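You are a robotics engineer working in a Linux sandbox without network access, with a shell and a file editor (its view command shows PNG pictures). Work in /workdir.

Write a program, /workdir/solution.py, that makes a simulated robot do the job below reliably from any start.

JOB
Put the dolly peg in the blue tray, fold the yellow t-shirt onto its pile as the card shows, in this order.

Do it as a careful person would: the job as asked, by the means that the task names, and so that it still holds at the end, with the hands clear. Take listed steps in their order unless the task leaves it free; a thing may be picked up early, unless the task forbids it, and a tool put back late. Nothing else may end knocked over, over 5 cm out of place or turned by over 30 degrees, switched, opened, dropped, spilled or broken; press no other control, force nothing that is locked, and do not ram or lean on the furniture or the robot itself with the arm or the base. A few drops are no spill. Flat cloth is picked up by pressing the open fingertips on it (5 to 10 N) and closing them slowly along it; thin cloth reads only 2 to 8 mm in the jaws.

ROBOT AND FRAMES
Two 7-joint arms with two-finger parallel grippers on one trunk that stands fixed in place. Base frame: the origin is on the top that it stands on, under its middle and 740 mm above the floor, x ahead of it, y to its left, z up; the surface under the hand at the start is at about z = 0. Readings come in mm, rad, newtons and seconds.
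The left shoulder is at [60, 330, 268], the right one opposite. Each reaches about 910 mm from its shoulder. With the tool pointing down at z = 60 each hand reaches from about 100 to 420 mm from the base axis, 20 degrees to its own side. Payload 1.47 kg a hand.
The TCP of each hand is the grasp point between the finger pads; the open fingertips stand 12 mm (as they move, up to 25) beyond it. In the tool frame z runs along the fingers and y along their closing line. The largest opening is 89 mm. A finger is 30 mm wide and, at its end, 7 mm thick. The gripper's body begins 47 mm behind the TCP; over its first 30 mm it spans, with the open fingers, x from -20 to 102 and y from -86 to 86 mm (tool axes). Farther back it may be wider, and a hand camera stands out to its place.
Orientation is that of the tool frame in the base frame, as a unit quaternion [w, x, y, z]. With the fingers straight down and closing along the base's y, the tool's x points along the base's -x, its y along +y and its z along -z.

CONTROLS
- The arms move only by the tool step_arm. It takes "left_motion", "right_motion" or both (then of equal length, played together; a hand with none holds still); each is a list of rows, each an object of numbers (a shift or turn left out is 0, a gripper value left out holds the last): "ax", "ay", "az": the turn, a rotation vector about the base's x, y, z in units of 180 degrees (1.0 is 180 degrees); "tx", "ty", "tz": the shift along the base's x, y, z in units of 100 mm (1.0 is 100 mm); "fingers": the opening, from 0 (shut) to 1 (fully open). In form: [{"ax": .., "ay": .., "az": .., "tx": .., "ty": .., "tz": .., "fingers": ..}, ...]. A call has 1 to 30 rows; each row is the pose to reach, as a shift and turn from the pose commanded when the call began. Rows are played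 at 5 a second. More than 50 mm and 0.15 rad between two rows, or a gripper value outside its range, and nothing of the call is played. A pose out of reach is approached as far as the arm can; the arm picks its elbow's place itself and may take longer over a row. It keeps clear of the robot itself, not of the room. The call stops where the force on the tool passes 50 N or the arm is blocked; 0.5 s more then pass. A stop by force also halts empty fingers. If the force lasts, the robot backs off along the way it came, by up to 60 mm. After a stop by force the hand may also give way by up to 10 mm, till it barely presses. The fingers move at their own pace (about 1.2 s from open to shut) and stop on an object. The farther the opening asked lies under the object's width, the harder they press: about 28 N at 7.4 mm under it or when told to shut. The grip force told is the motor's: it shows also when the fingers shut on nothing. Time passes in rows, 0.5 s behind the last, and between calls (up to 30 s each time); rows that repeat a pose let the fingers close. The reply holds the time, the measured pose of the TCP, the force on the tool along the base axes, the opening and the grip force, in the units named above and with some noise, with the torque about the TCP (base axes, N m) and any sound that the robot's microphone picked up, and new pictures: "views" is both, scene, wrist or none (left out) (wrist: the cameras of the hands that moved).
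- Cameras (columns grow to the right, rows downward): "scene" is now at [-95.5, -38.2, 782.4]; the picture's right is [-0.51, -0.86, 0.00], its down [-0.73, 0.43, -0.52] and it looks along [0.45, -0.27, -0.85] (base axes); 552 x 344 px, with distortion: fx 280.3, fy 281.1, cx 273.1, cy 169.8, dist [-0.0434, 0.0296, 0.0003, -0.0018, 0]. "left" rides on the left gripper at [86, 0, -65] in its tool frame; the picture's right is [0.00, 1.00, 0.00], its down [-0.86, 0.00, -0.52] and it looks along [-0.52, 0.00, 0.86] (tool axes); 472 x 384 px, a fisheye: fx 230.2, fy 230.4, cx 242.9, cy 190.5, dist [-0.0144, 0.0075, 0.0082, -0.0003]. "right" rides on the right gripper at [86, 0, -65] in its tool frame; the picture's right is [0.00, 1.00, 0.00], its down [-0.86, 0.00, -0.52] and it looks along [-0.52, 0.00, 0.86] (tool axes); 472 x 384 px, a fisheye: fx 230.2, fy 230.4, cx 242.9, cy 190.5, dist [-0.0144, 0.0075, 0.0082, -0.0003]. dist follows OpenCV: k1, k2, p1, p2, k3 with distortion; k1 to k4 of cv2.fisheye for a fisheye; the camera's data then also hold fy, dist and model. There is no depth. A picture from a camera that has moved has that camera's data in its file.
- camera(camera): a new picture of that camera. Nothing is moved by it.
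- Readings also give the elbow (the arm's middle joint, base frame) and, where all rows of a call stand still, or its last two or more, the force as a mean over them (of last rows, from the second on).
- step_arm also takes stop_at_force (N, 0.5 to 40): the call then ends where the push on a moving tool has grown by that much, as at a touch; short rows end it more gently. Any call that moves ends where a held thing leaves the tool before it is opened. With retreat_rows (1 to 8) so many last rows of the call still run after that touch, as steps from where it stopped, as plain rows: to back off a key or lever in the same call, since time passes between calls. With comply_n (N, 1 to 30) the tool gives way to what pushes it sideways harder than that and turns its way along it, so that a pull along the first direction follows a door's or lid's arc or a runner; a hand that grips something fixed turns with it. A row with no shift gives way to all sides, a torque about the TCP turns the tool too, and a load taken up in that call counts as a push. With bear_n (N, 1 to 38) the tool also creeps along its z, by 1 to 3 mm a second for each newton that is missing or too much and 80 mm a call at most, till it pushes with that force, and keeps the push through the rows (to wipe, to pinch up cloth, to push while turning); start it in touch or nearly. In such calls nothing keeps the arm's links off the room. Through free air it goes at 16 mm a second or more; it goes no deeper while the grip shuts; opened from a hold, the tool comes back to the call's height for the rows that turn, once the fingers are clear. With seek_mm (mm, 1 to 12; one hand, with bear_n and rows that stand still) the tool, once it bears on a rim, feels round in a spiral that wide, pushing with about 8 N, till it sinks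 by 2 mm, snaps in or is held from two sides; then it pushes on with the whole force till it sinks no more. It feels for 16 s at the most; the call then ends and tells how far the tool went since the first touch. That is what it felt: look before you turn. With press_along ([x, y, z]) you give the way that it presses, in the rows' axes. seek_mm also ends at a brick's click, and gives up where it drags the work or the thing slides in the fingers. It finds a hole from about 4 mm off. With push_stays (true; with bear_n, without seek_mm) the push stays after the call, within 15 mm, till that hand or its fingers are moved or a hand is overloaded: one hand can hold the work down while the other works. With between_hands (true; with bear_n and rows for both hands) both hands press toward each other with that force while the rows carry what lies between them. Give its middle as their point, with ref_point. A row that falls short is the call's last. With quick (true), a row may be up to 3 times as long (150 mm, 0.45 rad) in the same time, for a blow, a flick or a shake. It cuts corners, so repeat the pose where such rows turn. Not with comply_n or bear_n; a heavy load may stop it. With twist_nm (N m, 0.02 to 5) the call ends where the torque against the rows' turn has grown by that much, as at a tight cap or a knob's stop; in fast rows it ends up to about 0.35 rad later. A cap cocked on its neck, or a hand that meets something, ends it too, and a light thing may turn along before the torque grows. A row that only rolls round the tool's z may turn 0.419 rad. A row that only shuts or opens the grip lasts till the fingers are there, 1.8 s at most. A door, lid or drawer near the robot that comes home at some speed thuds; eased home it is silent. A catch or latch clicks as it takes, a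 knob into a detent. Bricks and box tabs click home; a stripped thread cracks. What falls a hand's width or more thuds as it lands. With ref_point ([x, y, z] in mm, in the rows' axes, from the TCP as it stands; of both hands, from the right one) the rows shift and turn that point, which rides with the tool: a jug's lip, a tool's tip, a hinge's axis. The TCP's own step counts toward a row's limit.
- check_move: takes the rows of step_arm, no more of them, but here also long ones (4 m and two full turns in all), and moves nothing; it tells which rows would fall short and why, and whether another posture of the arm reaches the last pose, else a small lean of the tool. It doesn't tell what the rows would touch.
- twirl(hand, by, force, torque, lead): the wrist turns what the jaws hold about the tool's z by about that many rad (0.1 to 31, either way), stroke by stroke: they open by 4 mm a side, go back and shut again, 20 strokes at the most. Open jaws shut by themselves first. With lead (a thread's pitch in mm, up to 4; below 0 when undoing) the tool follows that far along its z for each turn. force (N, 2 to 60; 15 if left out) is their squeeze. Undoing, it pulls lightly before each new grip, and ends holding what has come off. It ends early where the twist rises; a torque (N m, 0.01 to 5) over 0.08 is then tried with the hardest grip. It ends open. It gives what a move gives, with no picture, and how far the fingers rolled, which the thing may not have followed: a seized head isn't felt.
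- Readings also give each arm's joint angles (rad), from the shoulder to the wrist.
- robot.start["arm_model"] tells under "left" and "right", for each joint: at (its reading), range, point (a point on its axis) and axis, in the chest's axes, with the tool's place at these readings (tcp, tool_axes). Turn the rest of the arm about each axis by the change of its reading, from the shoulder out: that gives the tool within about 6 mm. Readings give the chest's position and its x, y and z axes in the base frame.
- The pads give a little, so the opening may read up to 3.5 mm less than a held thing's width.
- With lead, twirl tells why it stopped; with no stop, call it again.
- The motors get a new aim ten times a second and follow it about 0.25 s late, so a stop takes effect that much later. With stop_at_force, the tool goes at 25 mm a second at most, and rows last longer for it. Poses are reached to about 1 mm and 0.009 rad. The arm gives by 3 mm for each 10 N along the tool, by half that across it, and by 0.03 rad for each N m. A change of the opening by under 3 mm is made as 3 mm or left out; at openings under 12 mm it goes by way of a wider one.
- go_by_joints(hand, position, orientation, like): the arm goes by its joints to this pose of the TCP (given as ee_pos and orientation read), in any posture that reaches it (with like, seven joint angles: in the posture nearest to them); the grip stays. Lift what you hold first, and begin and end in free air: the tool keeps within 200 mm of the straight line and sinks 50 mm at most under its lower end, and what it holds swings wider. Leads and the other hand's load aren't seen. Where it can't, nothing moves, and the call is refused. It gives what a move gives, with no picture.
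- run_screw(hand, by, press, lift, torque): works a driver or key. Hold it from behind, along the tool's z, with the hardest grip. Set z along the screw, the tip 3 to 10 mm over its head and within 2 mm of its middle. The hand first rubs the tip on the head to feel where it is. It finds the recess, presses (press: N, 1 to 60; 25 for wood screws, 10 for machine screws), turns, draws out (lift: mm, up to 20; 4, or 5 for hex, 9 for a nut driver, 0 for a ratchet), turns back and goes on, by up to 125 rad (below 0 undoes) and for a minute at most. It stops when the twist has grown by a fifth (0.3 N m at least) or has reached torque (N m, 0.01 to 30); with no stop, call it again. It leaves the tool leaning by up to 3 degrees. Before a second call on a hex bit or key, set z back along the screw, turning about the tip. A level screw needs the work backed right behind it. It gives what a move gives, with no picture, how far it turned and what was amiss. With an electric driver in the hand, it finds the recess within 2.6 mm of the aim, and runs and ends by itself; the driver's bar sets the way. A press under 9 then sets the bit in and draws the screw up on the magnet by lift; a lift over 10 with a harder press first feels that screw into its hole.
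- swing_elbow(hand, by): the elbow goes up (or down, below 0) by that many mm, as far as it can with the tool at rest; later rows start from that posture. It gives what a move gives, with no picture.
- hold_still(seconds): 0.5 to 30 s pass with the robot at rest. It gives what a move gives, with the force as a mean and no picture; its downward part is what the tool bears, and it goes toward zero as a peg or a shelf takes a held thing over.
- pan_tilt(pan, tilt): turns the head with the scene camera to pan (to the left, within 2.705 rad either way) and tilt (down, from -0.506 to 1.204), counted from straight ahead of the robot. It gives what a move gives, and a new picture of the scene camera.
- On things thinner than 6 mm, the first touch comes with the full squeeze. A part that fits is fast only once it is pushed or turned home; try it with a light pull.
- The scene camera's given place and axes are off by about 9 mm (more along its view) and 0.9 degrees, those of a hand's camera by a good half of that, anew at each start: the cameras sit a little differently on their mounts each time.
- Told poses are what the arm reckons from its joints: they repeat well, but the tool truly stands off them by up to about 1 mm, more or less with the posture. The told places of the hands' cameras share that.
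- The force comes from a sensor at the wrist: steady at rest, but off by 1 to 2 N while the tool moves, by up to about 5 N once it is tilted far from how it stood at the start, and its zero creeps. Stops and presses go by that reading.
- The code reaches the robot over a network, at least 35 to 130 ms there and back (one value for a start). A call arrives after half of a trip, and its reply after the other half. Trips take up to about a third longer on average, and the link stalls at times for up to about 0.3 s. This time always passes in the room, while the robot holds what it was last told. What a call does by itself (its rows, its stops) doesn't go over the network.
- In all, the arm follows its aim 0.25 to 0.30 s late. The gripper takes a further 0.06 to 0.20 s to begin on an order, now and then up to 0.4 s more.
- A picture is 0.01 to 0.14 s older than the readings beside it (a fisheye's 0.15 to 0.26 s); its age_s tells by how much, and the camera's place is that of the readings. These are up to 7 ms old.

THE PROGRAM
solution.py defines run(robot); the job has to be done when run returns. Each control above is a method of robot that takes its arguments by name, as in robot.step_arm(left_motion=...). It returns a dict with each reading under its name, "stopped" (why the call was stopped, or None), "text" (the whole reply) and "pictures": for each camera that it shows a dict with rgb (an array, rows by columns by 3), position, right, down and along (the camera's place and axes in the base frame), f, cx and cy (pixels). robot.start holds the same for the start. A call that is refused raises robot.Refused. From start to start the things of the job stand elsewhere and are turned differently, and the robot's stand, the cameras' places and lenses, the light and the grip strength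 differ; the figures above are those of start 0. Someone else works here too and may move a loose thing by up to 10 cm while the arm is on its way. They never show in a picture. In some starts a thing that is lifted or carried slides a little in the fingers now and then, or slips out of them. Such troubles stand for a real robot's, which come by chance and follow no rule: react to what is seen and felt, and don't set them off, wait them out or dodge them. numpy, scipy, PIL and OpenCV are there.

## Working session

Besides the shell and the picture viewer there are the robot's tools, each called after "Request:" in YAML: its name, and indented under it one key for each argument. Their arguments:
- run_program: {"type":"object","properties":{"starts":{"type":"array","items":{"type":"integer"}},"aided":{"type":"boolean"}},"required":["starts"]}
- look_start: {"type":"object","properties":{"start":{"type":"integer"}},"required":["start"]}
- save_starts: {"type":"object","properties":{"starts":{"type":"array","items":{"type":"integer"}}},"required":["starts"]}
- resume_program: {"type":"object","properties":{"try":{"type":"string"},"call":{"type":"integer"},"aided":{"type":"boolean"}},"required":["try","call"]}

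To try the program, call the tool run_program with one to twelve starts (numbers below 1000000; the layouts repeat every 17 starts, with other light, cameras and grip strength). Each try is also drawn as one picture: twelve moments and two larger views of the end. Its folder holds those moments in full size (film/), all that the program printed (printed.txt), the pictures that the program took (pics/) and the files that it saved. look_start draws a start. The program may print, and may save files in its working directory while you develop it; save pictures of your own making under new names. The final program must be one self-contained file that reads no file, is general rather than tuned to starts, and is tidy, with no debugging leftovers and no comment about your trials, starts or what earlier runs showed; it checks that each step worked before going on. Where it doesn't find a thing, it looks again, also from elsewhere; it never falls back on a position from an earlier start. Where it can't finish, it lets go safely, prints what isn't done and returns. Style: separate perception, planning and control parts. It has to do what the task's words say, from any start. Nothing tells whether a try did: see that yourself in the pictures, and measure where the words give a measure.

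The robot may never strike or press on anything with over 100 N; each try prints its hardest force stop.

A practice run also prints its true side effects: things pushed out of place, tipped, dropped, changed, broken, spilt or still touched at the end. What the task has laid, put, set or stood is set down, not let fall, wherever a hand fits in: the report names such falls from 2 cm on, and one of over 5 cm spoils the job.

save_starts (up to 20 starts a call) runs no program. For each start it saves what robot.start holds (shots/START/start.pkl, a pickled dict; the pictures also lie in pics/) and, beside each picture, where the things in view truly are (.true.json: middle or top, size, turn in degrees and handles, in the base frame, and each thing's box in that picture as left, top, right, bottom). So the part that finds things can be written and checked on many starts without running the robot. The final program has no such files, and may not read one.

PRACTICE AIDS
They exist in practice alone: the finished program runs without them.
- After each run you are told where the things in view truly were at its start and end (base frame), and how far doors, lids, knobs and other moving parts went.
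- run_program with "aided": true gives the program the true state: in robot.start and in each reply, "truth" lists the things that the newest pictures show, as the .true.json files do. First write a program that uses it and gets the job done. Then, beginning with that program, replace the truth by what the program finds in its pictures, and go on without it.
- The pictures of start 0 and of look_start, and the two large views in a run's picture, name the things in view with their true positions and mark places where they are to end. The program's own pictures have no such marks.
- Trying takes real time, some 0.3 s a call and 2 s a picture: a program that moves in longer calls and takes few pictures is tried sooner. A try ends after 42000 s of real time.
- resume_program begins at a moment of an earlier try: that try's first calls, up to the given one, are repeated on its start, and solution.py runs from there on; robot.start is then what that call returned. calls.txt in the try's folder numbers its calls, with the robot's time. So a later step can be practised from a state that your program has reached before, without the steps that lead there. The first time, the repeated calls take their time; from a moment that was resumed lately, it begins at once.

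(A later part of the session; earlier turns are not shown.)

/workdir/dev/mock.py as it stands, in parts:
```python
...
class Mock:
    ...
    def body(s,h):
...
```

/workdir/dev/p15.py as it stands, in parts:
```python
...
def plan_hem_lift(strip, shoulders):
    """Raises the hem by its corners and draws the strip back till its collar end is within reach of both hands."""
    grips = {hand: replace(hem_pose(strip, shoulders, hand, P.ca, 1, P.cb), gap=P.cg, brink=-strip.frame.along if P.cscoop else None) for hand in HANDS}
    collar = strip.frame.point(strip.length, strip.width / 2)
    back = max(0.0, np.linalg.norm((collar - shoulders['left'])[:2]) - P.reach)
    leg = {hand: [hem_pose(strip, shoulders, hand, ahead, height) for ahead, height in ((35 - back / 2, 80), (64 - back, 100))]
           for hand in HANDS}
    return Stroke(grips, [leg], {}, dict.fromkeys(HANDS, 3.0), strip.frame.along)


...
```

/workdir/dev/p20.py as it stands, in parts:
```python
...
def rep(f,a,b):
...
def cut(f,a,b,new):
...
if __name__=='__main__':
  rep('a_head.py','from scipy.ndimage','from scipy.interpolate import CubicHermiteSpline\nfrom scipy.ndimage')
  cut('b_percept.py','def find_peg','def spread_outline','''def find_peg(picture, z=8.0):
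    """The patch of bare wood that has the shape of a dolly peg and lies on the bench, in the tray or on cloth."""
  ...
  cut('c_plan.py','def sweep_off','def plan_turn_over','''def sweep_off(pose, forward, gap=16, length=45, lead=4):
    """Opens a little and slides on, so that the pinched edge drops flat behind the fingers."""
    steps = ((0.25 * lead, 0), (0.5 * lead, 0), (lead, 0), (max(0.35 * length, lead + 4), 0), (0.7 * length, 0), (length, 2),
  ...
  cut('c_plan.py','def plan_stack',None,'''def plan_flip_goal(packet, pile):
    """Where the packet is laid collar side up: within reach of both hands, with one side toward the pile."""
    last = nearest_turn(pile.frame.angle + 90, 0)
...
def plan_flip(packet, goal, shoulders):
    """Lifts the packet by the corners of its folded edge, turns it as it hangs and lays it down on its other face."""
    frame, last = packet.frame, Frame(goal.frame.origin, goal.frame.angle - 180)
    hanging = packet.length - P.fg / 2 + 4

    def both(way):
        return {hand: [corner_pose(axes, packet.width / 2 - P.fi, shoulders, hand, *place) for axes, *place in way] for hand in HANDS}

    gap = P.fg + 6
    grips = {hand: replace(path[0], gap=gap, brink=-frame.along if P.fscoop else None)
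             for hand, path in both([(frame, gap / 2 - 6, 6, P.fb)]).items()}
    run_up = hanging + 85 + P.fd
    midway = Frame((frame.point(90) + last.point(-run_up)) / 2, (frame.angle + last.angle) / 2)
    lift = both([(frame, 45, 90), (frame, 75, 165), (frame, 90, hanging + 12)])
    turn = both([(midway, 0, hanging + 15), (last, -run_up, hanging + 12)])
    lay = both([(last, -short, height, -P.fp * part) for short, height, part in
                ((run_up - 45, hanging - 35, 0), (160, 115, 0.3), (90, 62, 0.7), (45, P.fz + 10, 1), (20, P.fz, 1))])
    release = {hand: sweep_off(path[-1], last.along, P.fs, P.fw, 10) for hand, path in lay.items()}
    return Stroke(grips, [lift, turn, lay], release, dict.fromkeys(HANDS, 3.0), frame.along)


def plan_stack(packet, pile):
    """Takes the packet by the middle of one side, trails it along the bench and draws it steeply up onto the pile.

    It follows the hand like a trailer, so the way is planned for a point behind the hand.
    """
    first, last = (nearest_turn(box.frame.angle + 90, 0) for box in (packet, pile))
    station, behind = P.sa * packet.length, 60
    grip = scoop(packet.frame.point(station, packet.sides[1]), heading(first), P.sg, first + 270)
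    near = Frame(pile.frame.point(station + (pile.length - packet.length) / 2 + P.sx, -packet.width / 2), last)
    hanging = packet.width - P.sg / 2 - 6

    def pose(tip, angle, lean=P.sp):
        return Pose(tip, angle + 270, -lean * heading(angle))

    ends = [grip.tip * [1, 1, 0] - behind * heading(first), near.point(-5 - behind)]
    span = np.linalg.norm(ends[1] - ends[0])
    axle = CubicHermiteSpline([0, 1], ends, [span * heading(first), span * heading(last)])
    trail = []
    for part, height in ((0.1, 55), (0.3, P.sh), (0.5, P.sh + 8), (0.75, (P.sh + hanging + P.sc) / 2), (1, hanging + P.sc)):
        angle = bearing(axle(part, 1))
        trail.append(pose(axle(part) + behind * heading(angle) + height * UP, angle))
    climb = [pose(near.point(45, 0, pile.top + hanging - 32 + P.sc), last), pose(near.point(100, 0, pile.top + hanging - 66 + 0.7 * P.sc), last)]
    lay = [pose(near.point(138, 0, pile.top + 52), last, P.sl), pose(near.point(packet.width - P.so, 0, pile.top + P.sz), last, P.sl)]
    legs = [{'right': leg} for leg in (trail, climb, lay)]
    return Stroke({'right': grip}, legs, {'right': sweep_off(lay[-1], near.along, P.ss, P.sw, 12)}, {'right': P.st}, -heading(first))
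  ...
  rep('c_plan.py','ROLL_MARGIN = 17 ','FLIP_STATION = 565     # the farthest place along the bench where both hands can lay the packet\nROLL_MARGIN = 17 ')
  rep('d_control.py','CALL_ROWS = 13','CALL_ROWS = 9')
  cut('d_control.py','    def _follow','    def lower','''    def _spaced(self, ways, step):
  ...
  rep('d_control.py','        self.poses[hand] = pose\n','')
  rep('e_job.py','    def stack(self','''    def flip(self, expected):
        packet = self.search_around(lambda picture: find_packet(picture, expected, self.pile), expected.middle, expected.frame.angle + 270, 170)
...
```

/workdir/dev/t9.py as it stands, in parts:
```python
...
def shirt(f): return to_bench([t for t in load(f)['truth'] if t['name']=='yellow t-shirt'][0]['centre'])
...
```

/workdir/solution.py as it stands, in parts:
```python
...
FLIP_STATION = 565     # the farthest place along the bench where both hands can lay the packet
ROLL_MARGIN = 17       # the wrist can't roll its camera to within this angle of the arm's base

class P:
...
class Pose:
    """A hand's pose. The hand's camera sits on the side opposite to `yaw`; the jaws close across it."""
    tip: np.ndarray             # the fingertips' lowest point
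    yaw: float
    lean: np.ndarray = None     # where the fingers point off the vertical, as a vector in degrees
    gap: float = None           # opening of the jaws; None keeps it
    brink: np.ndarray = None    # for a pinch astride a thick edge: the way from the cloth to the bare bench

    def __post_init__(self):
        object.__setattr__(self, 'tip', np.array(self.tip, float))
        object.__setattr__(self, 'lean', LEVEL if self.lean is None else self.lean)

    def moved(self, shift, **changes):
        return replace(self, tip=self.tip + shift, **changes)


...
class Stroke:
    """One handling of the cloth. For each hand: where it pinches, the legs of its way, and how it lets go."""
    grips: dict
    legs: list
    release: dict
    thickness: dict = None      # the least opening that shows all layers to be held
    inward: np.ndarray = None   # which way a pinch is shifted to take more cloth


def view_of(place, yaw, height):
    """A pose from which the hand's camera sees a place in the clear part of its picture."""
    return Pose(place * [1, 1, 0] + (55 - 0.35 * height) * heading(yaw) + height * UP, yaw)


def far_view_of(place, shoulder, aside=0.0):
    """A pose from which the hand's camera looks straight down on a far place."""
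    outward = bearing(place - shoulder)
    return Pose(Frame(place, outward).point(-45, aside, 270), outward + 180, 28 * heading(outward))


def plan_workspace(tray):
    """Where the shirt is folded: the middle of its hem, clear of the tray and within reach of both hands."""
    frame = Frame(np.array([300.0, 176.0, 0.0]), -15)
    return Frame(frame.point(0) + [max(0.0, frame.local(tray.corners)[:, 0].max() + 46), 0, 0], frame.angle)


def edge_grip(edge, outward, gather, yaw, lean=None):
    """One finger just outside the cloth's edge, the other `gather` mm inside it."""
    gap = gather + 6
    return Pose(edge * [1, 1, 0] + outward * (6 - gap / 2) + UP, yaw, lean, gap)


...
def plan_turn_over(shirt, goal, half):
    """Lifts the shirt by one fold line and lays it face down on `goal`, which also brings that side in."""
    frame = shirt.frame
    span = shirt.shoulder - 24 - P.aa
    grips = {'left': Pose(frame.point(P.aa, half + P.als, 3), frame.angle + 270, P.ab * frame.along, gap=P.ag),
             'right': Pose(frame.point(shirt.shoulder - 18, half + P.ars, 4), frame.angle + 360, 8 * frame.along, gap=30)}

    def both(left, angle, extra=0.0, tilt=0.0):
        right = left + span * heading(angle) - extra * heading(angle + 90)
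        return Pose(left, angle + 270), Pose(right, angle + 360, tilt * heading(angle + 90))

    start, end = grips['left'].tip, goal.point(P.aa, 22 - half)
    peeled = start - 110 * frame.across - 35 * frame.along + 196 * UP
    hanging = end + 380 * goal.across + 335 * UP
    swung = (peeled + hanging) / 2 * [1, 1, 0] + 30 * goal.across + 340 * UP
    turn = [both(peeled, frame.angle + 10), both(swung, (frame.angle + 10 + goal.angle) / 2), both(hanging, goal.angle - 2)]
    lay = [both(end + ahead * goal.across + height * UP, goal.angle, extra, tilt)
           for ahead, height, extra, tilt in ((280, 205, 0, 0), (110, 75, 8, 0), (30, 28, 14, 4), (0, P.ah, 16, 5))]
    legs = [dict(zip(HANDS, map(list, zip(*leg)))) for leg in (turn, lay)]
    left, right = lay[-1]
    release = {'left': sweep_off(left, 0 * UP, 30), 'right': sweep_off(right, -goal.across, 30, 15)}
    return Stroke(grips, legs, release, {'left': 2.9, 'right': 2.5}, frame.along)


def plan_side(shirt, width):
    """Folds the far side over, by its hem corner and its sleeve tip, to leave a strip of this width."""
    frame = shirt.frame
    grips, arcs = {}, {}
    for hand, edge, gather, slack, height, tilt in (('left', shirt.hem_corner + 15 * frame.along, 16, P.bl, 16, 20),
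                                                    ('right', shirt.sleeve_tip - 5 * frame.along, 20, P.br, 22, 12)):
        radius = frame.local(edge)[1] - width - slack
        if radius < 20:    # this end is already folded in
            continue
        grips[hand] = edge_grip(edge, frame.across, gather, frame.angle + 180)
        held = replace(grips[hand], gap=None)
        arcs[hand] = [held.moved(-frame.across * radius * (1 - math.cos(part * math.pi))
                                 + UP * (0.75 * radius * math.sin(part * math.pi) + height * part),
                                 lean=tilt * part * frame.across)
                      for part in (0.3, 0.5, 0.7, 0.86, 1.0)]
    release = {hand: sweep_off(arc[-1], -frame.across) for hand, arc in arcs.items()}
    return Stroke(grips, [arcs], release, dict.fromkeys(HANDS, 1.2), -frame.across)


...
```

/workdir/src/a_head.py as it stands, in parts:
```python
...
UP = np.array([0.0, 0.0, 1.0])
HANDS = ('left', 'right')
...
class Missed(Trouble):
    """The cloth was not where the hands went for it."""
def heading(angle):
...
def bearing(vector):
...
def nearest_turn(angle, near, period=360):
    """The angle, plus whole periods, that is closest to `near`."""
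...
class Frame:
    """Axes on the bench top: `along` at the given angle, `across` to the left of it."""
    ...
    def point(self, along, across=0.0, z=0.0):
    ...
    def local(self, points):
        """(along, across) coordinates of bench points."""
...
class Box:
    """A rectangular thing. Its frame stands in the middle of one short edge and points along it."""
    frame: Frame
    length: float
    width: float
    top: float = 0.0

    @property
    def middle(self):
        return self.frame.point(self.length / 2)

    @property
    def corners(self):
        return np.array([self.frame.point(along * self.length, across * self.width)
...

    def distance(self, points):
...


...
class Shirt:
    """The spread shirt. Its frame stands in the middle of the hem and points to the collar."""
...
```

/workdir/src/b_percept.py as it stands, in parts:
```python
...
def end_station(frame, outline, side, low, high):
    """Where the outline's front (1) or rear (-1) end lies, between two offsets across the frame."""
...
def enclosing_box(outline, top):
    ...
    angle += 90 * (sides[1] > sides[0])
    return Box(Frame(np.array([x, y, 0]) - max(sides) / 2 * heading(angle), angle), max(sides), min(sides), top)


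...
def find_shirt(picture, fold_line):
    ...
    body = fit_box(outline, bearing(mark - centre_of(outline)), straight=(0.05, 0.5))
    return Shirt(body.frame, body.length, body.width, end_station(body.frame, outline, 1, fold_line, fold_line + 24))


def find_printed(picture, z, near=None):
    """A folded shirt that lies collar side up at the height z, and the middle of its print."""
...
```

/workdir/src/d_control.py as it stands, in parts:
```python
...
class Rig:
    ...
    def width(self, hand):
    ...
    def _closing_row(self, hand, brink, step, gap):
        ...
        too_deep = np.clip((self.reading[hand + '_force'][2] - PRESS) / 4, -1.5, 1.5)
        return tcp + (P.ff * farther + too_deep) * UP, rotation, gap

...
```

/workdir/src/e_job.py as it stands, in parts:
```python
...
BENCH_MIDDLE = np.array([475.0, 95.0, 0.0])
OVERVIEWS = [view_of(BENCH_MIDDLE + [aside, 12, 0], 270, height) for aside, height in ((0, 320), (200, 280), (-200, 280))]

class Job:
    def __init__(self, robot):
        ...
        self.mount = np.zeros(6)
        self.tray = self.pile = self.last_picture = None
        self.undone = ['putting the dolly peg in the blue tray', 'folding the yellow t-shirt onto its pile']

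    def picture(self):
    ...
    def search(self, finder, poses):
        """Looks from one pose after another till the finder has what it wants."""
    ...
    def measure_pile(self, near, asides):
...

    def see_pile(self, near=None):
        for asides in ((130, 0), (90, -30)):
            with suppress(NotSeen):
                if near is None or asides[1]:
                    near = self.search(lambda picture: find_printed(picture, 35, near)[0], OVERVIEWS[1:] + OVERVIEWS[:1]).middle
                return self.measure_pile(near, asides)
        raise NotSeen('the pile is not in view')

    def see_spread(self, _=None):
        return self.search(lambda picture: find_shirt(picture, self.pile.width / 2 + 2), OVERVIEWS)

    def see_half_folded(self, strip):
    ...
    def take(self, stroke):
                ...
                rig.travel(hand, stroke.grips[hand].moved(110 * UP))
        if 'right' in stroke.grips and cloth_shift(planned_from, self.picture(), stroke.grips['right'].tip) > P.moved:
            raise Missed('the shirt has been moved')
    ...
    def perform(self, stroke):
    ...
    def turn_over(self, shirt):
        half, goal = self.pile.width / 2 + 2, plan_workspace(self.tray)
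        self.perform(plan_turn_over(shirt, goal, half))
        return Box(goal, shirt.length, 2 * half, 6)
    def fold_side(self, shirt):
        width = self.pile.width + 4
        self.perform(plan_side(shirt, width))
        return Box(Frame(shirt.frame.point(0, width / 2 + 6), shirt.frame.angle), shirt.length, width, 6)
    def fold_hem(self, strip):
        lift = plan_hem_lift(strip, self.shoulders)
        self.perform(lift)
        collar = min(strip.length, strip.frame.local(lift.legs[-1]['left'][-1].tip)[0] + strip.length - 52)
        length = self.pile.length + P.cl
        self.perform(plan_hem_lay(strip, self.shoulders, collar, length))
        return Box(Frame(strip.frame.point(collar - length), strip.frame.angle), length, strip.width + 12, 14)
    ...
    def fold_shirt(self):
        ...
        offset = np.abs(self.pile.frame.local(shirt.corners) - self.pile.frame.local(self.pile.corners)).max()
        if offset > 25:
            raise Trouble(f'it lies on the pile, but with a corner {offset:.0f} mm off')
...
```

View /workdir/dev/m1.png

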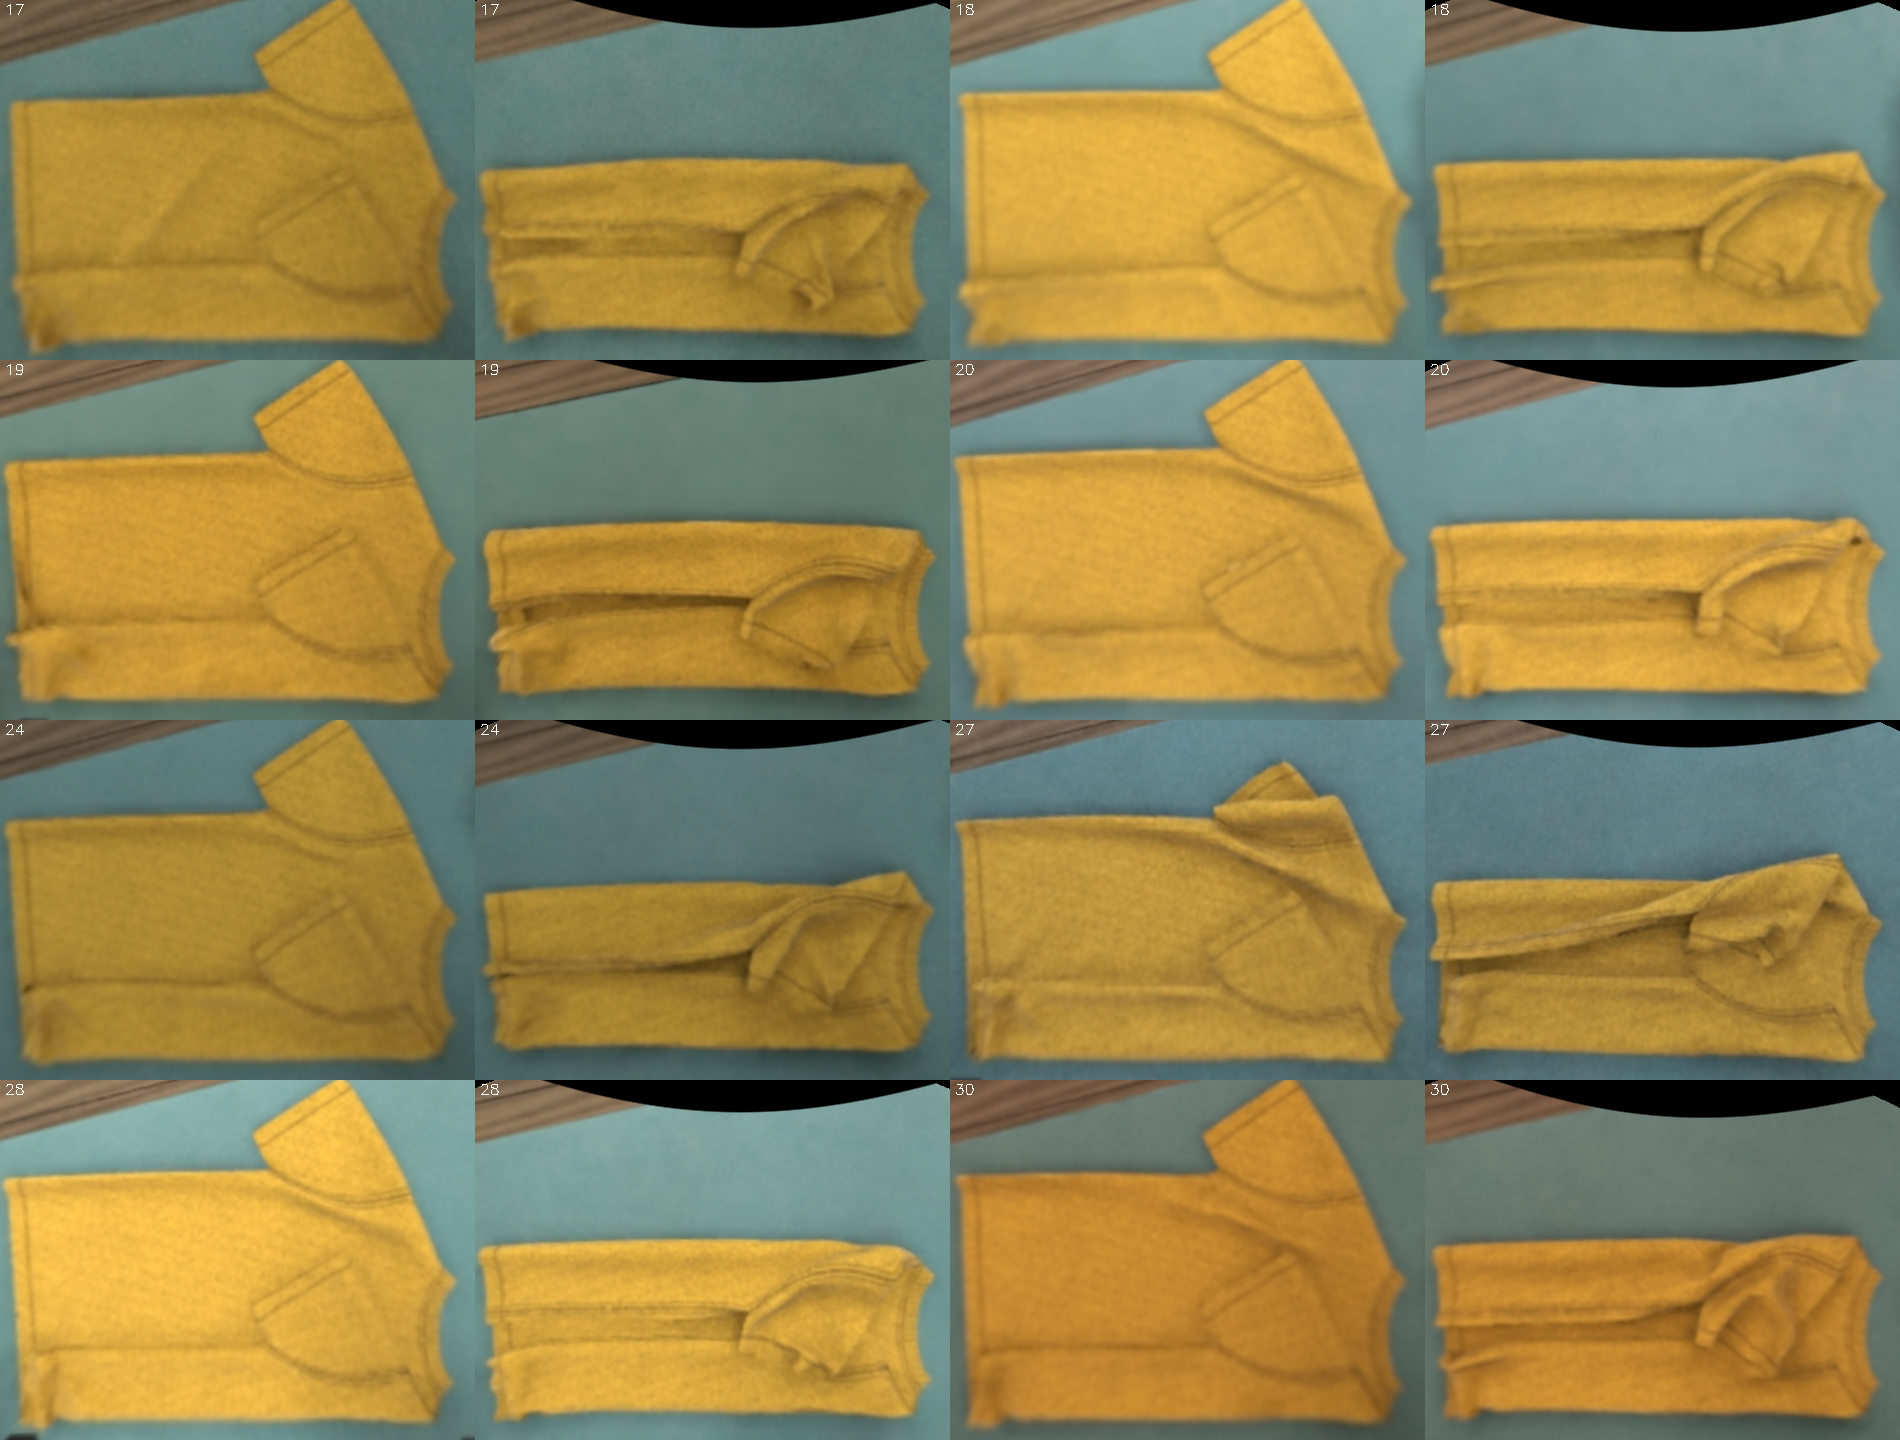

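```bash
cd /workdir/dev; export PYTHONPATH=.:$PYTHONPATH; mkdir -p old027; cp ../src/* old027/; cat > ../src/c_plan.py <<'E'


# ================================================================ planning

LEVEL = np.zeros(3)
LEFT_REACH = 805       # how far from its shoulder the left hand can lay cloth down
FLIP_STATION = 565     # the farthest place along the bench where both hands can lay the packet
ROLL_MARGIN = 17       # the wrist can't roll its camera to within this angle of the arm's base
ELBOW_ROOM = 16        # the left hand leans by this angle to keep clear of the right one
HEM_SLACK = -5         # how far outside the fold line the side's fold is aimed, at the hem
SLEEVE_SLACK = 18      # and at the sleeve, which is drawn on as the fingers slide off it
SLEEVE_TUCK = 0        # the sleeve is laid this far toward the hem, which tucks the shoulder in
HEM_DRIFT = 7          # the carried hem drifts to the right by this much
STACK_GATHER = 31      # how much of the packet's side is pinched to carry it
STACK_SHORT = 28       # the hand lets go this far before the place of that side
STACK_LEAN = 15        # and leans back by this angle


@dataclass(frozen=True)
class Pose:
    """A hand's pose. The hand's camera sits on the side opposite to `yaw`; the jaws close across it."""
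    tip: np.ndarray             # the fingertips' lowest point
    yaw: float
    lean: np.ndarray = None     # where the fingers point off the vertical, as a vector in degrees
    gap: float = None           # opening of the jaws; None keeps it
    brink: np.ndarray = None    # for a pinch astride a thick edge: the way from the cloth to the bare bench

    def __post_init__(self):
        object.__setattr__(self, 'tip', np.array(self.tip, float))
        object.__setattr__(self, 'lean', LEVEL if self.lean is None else self.lean)

    def moved(self, shift, **changes):
        return replace(self, tip=self.tip + shift, **changes)


@dataclass
class Stroke:
    """One handling of the cloth. For each hand: where it pinches, the legs of its way, and how it lets go."""
    grips: dict
    legs: list
    release: dict
    thickness: dict = None      # the least opening that shows all layers to be held
    inward: np.ndarray = None   # which way a pinch is shifted to take more cloth


def view_of(place, yaw, height):
    """A pose from which the hand's camera sees a place in the clear part of its picture."""
    return Pose(place * [1, 1, 0] + (55 - 0.35 * height) * heading(yaw) + height * UP, yaw)


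def far_view_of(place, shoulder, aside=0.0):
    """A pose from which the hand's camera looks straight down on a far place."""
    outward = bearing(place - shoulder)
    return Pose(Frame(place, outward).point(-45, aside, 270), outward + 180, 28 * heading(outward))


def edge_grip(edge, outward, gather, yaw):
    """One finger just outside the cloth's edge, the other `gather` mm inside it."""
    gap = gather + 6
    return Pose(edge * [1, 1, 0] + outward * (6 - gap / 2) + UP, yaw, gap=gap)


def corner_pose(frame, half, shoulders, hand, ahead, height, forward=0.0):
    """A hand that holds an edge `half` off its middle, clear of the other hand, with its camera on the outside."""
    if hand == 'left':
        tip = frame.point(ahead, half, height)
        yaw = min(frame.angle + 270, bearing(tip - shoulders[hand]) + 360 - ROLL_MARGIN)
        return Pose(tip, yaw, forward * frame.along - ELBOW_ROOM * frame.across)
    tip = frame.point(ahead, -half, height)
    return Pose(tip, max(frame.angle + 85, bearing(tip - shoulders[hand]) + ROLL_MARGIN), forward * frame.along)


def sweep_off(pose, forward, gap, length, lead=4):
    """Opens a little and slides on, so that the pinched edge drops flat behind the fingers."""
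    steps = ((0.25 * lead, 0), (0.5 * lead, 0), (lead, 0), (max(0.35 * length, lead + 4), 0), (0.7 * length, 0),
             (length, 2), (length + 3, 25), (0.5 * length, 80))
    return [pose.moved(forward * ahead + UP * up, gap=gap) for ahead, up in steps]


def plan_workspace(tray):
    """Where the shirt is folded: the middle of its hem, clear of the tray and within reach of both hands."""
    frame = Frame(np.array([300.0, 176.0, 0.0]), -15)
    return Frame(frame.origin + [max(0.0, frame.local(tray.corners)[:, 0].max() + 46), 0, 0], frame.angle)


def plan_turn_over(shirt, goal, half):
    """Lifts the shirt by one fold line and lays it face down on `goal`, which also brings that side in."""
    frame, inset = shirt.frame, 20
    span = shirt.shoulder - 24 - inset
    grips = {'left': Pose(frame.point(inset, half + 20, 3), frame.angle + 270, frame.along, gap=50),
             'right': Pose(frame.point(shirt.shoulder - 18, half - 3, 4), frame.angle + 360, 8 * frame.along, gap=30)}

    def both(left, angle, extra=0.0, tilt=0.0):
        right = left + span * heading(angle) - extra * heading(angle + 90)
        return Pose(left, angle + 270), Pose(right, angle + 360, tilt * heading(angle + 90))

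    start, end = grips['left'].tip, goal.point(inset, 22 - half)
    peeled = start - 110 * frame.across - 35 * frame.along + 196 * UP
    hanging = end + 380 * goal.across + 335 * UP
    swung = (peeled + hanging) / 2 * [1, 1, 0] + 30 * goal.across + 340 * UP
    turn = [both(peeled, frame.angle + 10), both(swung, (frame.angle + 10 + goal.angle) / 2), both(hanging, goal.angle - 2)]
    lay = [both(end + ahead * goal.across + height * UP, goal.angle, extra, tilt)
           for ahead, height, extra, tilt in ((280, 205, 0, 0), (110, 75, 8, 0), (30, 28, 14, 4), (0, 10, 16, 5))]
    legs = [dict(zip(HANDS, map(list, zip(*leg)))) for leg in (turn, lay)]
    left, right = lay[-1]
    release = {'left': sweep_off(left, LEVEL, 30, 45), 'right': sweep_off(right, -goal.across, 30, 15)}
    return Stroke(grips, legs, release, {'left': 2.9, 'right': 2.5}, frame.along)


def plan_side(shirt, width, span):
    """Folds the far side over, by its hem corner and its sleeve tip, to leave a strip of this width.

    A creased sleeve is drawn out on the way, so its length is taken from the spread shirt's span.
    """
    frame = shirt.frame
    corner, tip = shirt.hem_corner + 15 * frame.along, shirt.sleeve_tip - 5 * frame.along
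    creased = max(0.0, (span + width) / 2 - 8 - frame.local(tip)[1])
    grips, arcs = {}, {}
    for hand, edge, gather, slack, tuck, height, tilt in (('left', corner, 16, HEM_SLACK, 0, 16, 20),
                                                          ('right', tip, 20, SLEEVE_SLACK - creased / 2, SLEEVE_TUCK, 22, 12)):
        radius = frame.local(edge)[1] - width - slack
        if radius < 20:    # this end is already folded in
            continue
        grips[hand] = edge_grip(edge, frame.across, gather, frame.angle + 180)
        arcs[hand] = [grips[hand].moved(-frame.across * radius * (1 - math.cos(part * math.pi)) - frame.along * tuck * part
                                        + UP * (0.75 * radius * math.sin(part * math.pi) + height * part),
                                        lean=tilt * part * frame.across, gap=None)
                      for part in (0.3, 0.5, 0.7, 0.86, 1.0)]
    if not grips:
        raise Missed('no side is left to fold in')
    release = {hand: sweep_off(arc[-1], -frame.across, 16, 45) for hand, arc in arcs.items()}
    return Stroke(grips, [arcs], release, dict.fromkeys(HANDS, 1.2), -frame.across)


def plan_hem_lift(strip, shoulders):
    """Raises the hem by its corners and draws the strip back till its collar end is within reach of both hands.

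    Also gives the station along the strip at which the collar end then lies.
    """
    frame, half = strip.frame, strip.width / 2 - 16
    grips = {hand: replace(corner_pose(frame, half - 2, shoulders, hand, 15, 1), gap=42) for hand in HANDS}
    grips['left'] = replace(grips['left'], brink=-frame.along)
    back = max(0.0, np.linalg.norm((frame.point(strip.length, strip.width / 2) - shoulders['left'])[:2]) - LEFT_REACH)
    leg = {hand: [corner_pose(frame, half, shoulders, hand, *place) for place in ((35 - back / 2, 80), (64 - back, 100))]
           for hand in HANDS}
    return Stroke(grips, [leg], {}, dict.fromkeys(HANDS, 2.3), frame.along), strip.length - max(0.0, back - 12)


def plan_hem_lay(strip, shoulders, collar, length):
    """Lays the raised hem toward the collar end, now at the station `collar`, to leave a packet of this length."""
    frame, half = strip.frame, strip.width / 2 - 16
    end = collar - (2 * length - strip.length + 65)

    def pose(hand, short, height):
        part = max(1 - short / 175, 0)
        tilt = -22 * part if hand == 'right' else 0
        return corner_pose(frame, half, shoulders, hand, end - short, height, tilt).moved(HEM_DRIFT * part * frame.across)

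    leg = {hand: [pose(hand, *place) for place in ((200, 84), (140, 74), (80, 58), (34, 47), (0, 43))] for hand in HANDS}
    return Stroke({}, [leg], {hand: sweep_off(path[-1], frame.along, 18, 36) for hand, path in leg.items()})


def plan_flip_goal(packet, pile):
    """Where the packet is laid collar side up: within reach of both hands, with one side toward the pile."""
    last = nearest_turn(pile.frame.angle + 90, 0)
    first = float(np.clip(last, -30, -20))
    middle = pile.middle + (FLIP_STATION - pile.middle[0]) * np.array([1, math.tan(math.radians((first + last) / 2)), 0])
    middle[1] = np.clip(middle[1], 140, 200)
    return Box.around(middle, first + 270, packet.length, packet.width, packet.top)


def plan_flip(packet, goal, shoulders):
    """Lifts the packet by the corners of its folded edge, turns it as it hangs and lays it down on its other face."""
    frame, last = packet.frame, Frame(goal.frame.origin, goal.frame.angle - 180)
    gap, hanging = 51, packet.length - 18

    def both(way):
        return {hand: [corner_pose(axes, packet.width / 2 - 22, shoulders, hand, *place) for axes, *place in way]
                for hand in HANDS}

    grips = {hand: replace(path[0], gap=gap) for hand, path in both([(frame, gap / 2 - 6, 6, 4)]).items()}
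    run_up = hanging + 85
    midway = Frame((frame.point(90) + last.point(-run_up)) / 2, (frame.angle + last.angle) / 2)
    lift = both([(frame, 45, 90), (frame, 75, 165), (frame, 90, hanging + 12)])
    turn = both([(midway, 0, hanging + 15), (last, -run_up, hanging + 12)])
    lay = both([(last, -short, height, -tilt) for short, height, tilt in
                ((run_up - 45, hanging - 35, 0), (160, 115, 4.5), (90, 62, 10.5), (45, 32, 15), (20, 22, 15))])
    release = {hand: sweep_off(path[-1], last.along, 34, 36, 10) for hand, path in lay.items()}
    return Stroke(grips, [lift, turn, lay], release, dict.fromkeys(HANDS, 3.0), frame.along)


def plan_stack_goal(packet, pile, lean_in):
    """Where the packet is aimed: a hand that must lean to reach the pile lays it down shifted and turned by that lean."""
    frame = pile.frame
    lean = lean_in(Pose(frame.point(pile.length / 2, 55, pile.top + 20), frame.angle, -STACK_LEAN * frame.across))
    along, across = lean @ frame.along, lean @ frame.across
    middle = frame.point(pile.length / 2 - 5 - 0.55 * along, -0.3 * across)
    return Box.around(middle, frame.angle - 3.5 - 0.28 * along, packet.length, packet.width, pile.top)


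def plan_stack(packet, goal):
    """Takes the packet by the middle of one side, trails it along the bench and draws it steeply up onto the pile.

    It follows the hand like a trailer, so the way is planned for a point behind the hand.
    """
    first, last = (nearest_turn(box.frame.angle + 90, 0) for box in (packet, goal))
    station, behind = 0.525 * packet.length, 60
    grip = edge_grip(packet.frame.point(station, packet.flank), heading(first), STACK_GATHER, first + 270)
    grip = grip.moved(4 * UP, brink=heading(first))
    near = Frame(goal.frame.point(station, -packet.width / 2), last)
    hanging = packet.width - STACK_GATHER / 2 - 36

    def pose(tip, angle, lean=10):
        return Pose(tip, angle + 270, -lean * heading(angle))

    ends = [grip.tip * [1, 1, 0] - behind * heading(first), near.point(-5 - behind)]
    span = np.linalg.norm(ends[1] - ends[0])
    axle = CubicHermiteSpline([0, 1], ends, [span * heading(first), span * heading(last)])
    trail = []
    for part, height in ((0.1, 55), (0.3, 85), (0.5, 93), (0.75, (85 + hanging) / 2), (1, hanging)):
        angle = bearing(axle(part, 1))
        trail.append(pose(axle(part) + behind * heading(angle) + height * UP, angle))
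    climb = [pose(near.point(ahead, 0, goal.top + height), last) for ahead, height in ((45, hanging - 32), (100, hanging - 57))]
    lay = [pose(near.point(ahead, 0, goal.top + height), last, STACK_LEAN)
           for ahead, height in ((packet.width - STACK_SHORT - 22, 52), (packet.width - STACK_SHORT, 20))]
    legs = [{'right': leg} for leg in (trail, climb, lay)]
    return Stroke({'right': grip}, legs, {'right': sweep_off(lay[-1], near.along, 36, 37, 12)}, {'right': 5.6}, -heading(first))
E
cat > p28.py <<'E'
from p20 import *
rep('a_head.py','''    top: float = 0.0

    @property
    def middle''','''    top: float = 0.0

    @classmethod
    def around(cls, middle, angle, length, width, top):
        return cls(Frame(middle - length / 2 * heading(angle), angle), length, width, top)

    @property
    def middle''')
rep('a_head.py','''    width: float
    shoulder: float      # how far''','''    span: float          # from one sleeve's tip to the other
    shoulder: float      # how far''')
rep('a_head.py','''    frame: Frame
    length: float
    hem_corner''','''    frame: Frame
    length: float
    hem_corner''')
rep('b_percept.py','return Box(Frame(np.array([x, y, 0]) - max(sides) / 2 * heading(angle), angle), max(sides), min(sides), top)','return Box.around(np.array([x, y, 0]), angle, max(sides), min(sides), top)')
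rep('b_percept.py','''    return Shirt(body.frame, body.length, body.width, end_station(body.frame, outline, 1, fold_line, fold_line + 24))''',
'''    shoulder = end_station(body.frame, outline, 1, fold_line, fold_line + 24)
    return Shirt(body.frame, body.length, np.ptp(body.frame.local(outline)[:, 1]), shoulder)''')
rep('d_control.py','P.ff * farther','0.8 * farther')
rep('e_job.py','> P.moved:','> MOVED:')
rep('e_job.py','''OVERVIEWS = [''','''MOVED = 35        # cloth that has shifted by this much since it was looked at has been moved
EDGE_SLACK = 25   # how far the folded shirt may end off the pile's edges
OVERVIEWS = [''')
rep('e_job.py','if offset > 25:','if offset > EDGE_SLACK:')
rep('e_job.py','self.tray = self.pile = self.last_picture = None','self.tray = self.pile = self.spread = self.last_picture = None')
rep('e_job.py','''        half, goal = self.pile.width / 2 + 2, plan_workspace(self.tray)
''','''        self.spread = shirt
        half, goal = self.pile.width / 2 + 2, plan_workspace(self.tray)
''')
rep('e_job.py','plan_side(shirt, width)','plan_side(shirt, width, self.spread.span)')
rep('e_job.py','''        lift = plan_hem_lift(strip, self.shoulders)
        self.perform(lift)
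        collar = min(strip.length, strip.frame.local(lift.legs[-1]['left'][-1].tip)[0] + strip.length - 52)
        length = self.pile.length + P.cl
''','''        lift, collar = plan_hem_lift(strip, self.shoulders)
        length = self.pile.length + 1
        self.perform(lift)
''')
cut('e_job.py','    def see_pile','    def see_spread','''    def see_pile(self, near=None):
        """Measures the pile where it was last seen; if it isn't there, searches the bench for it."""
        if near is not None:
            with suppress(NotSeen):
                return self.measure_pile(near, (130, 0))
        near = self.search(lambda picture: find_printed(picture, 35, near)[0], OVERVIEWS[1:] + OVERVIEWS[:1]).middle
        with suppress(NotSeen):
            return self.measure_pile(near, (130, 0))
        return self.measure_pile(near, (90, -30))

''')
E
python p28.py; grep -n "P\.[a-z]" ../src/*.py | head; grep -h "find_shirt" ../runs/027_start{17,18,27}/log.txt; grep -h "find_folded" ../runs/027_start{17,18,27}/log.txt | head -3
```

```text
    find_shirt -> F(450,315 a-90.1) {'length': 447, 'width': 332, 'shoulder': 423}
    find_shirt -> F(501,316 a-90.0) {'length': 447, 'width': 333, 'shoulder': 423}
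    find_shirt -> F(499,314 a-89.7) {'length': 448, 'width': 331, 'shoulder': 423}
    find_folded -> Box(F(287,165 a-12.4) mid [500. 118.] L437 W168 top6) flank 87
    find_folded -> Box(F(383,132 a-11.3) mid [490. 111.] L219 W191 top14) flank 97
    find_folded -> Box(F(616,319 a245.3) mid [570. 220.] L218 W188 top14) flank 95
```

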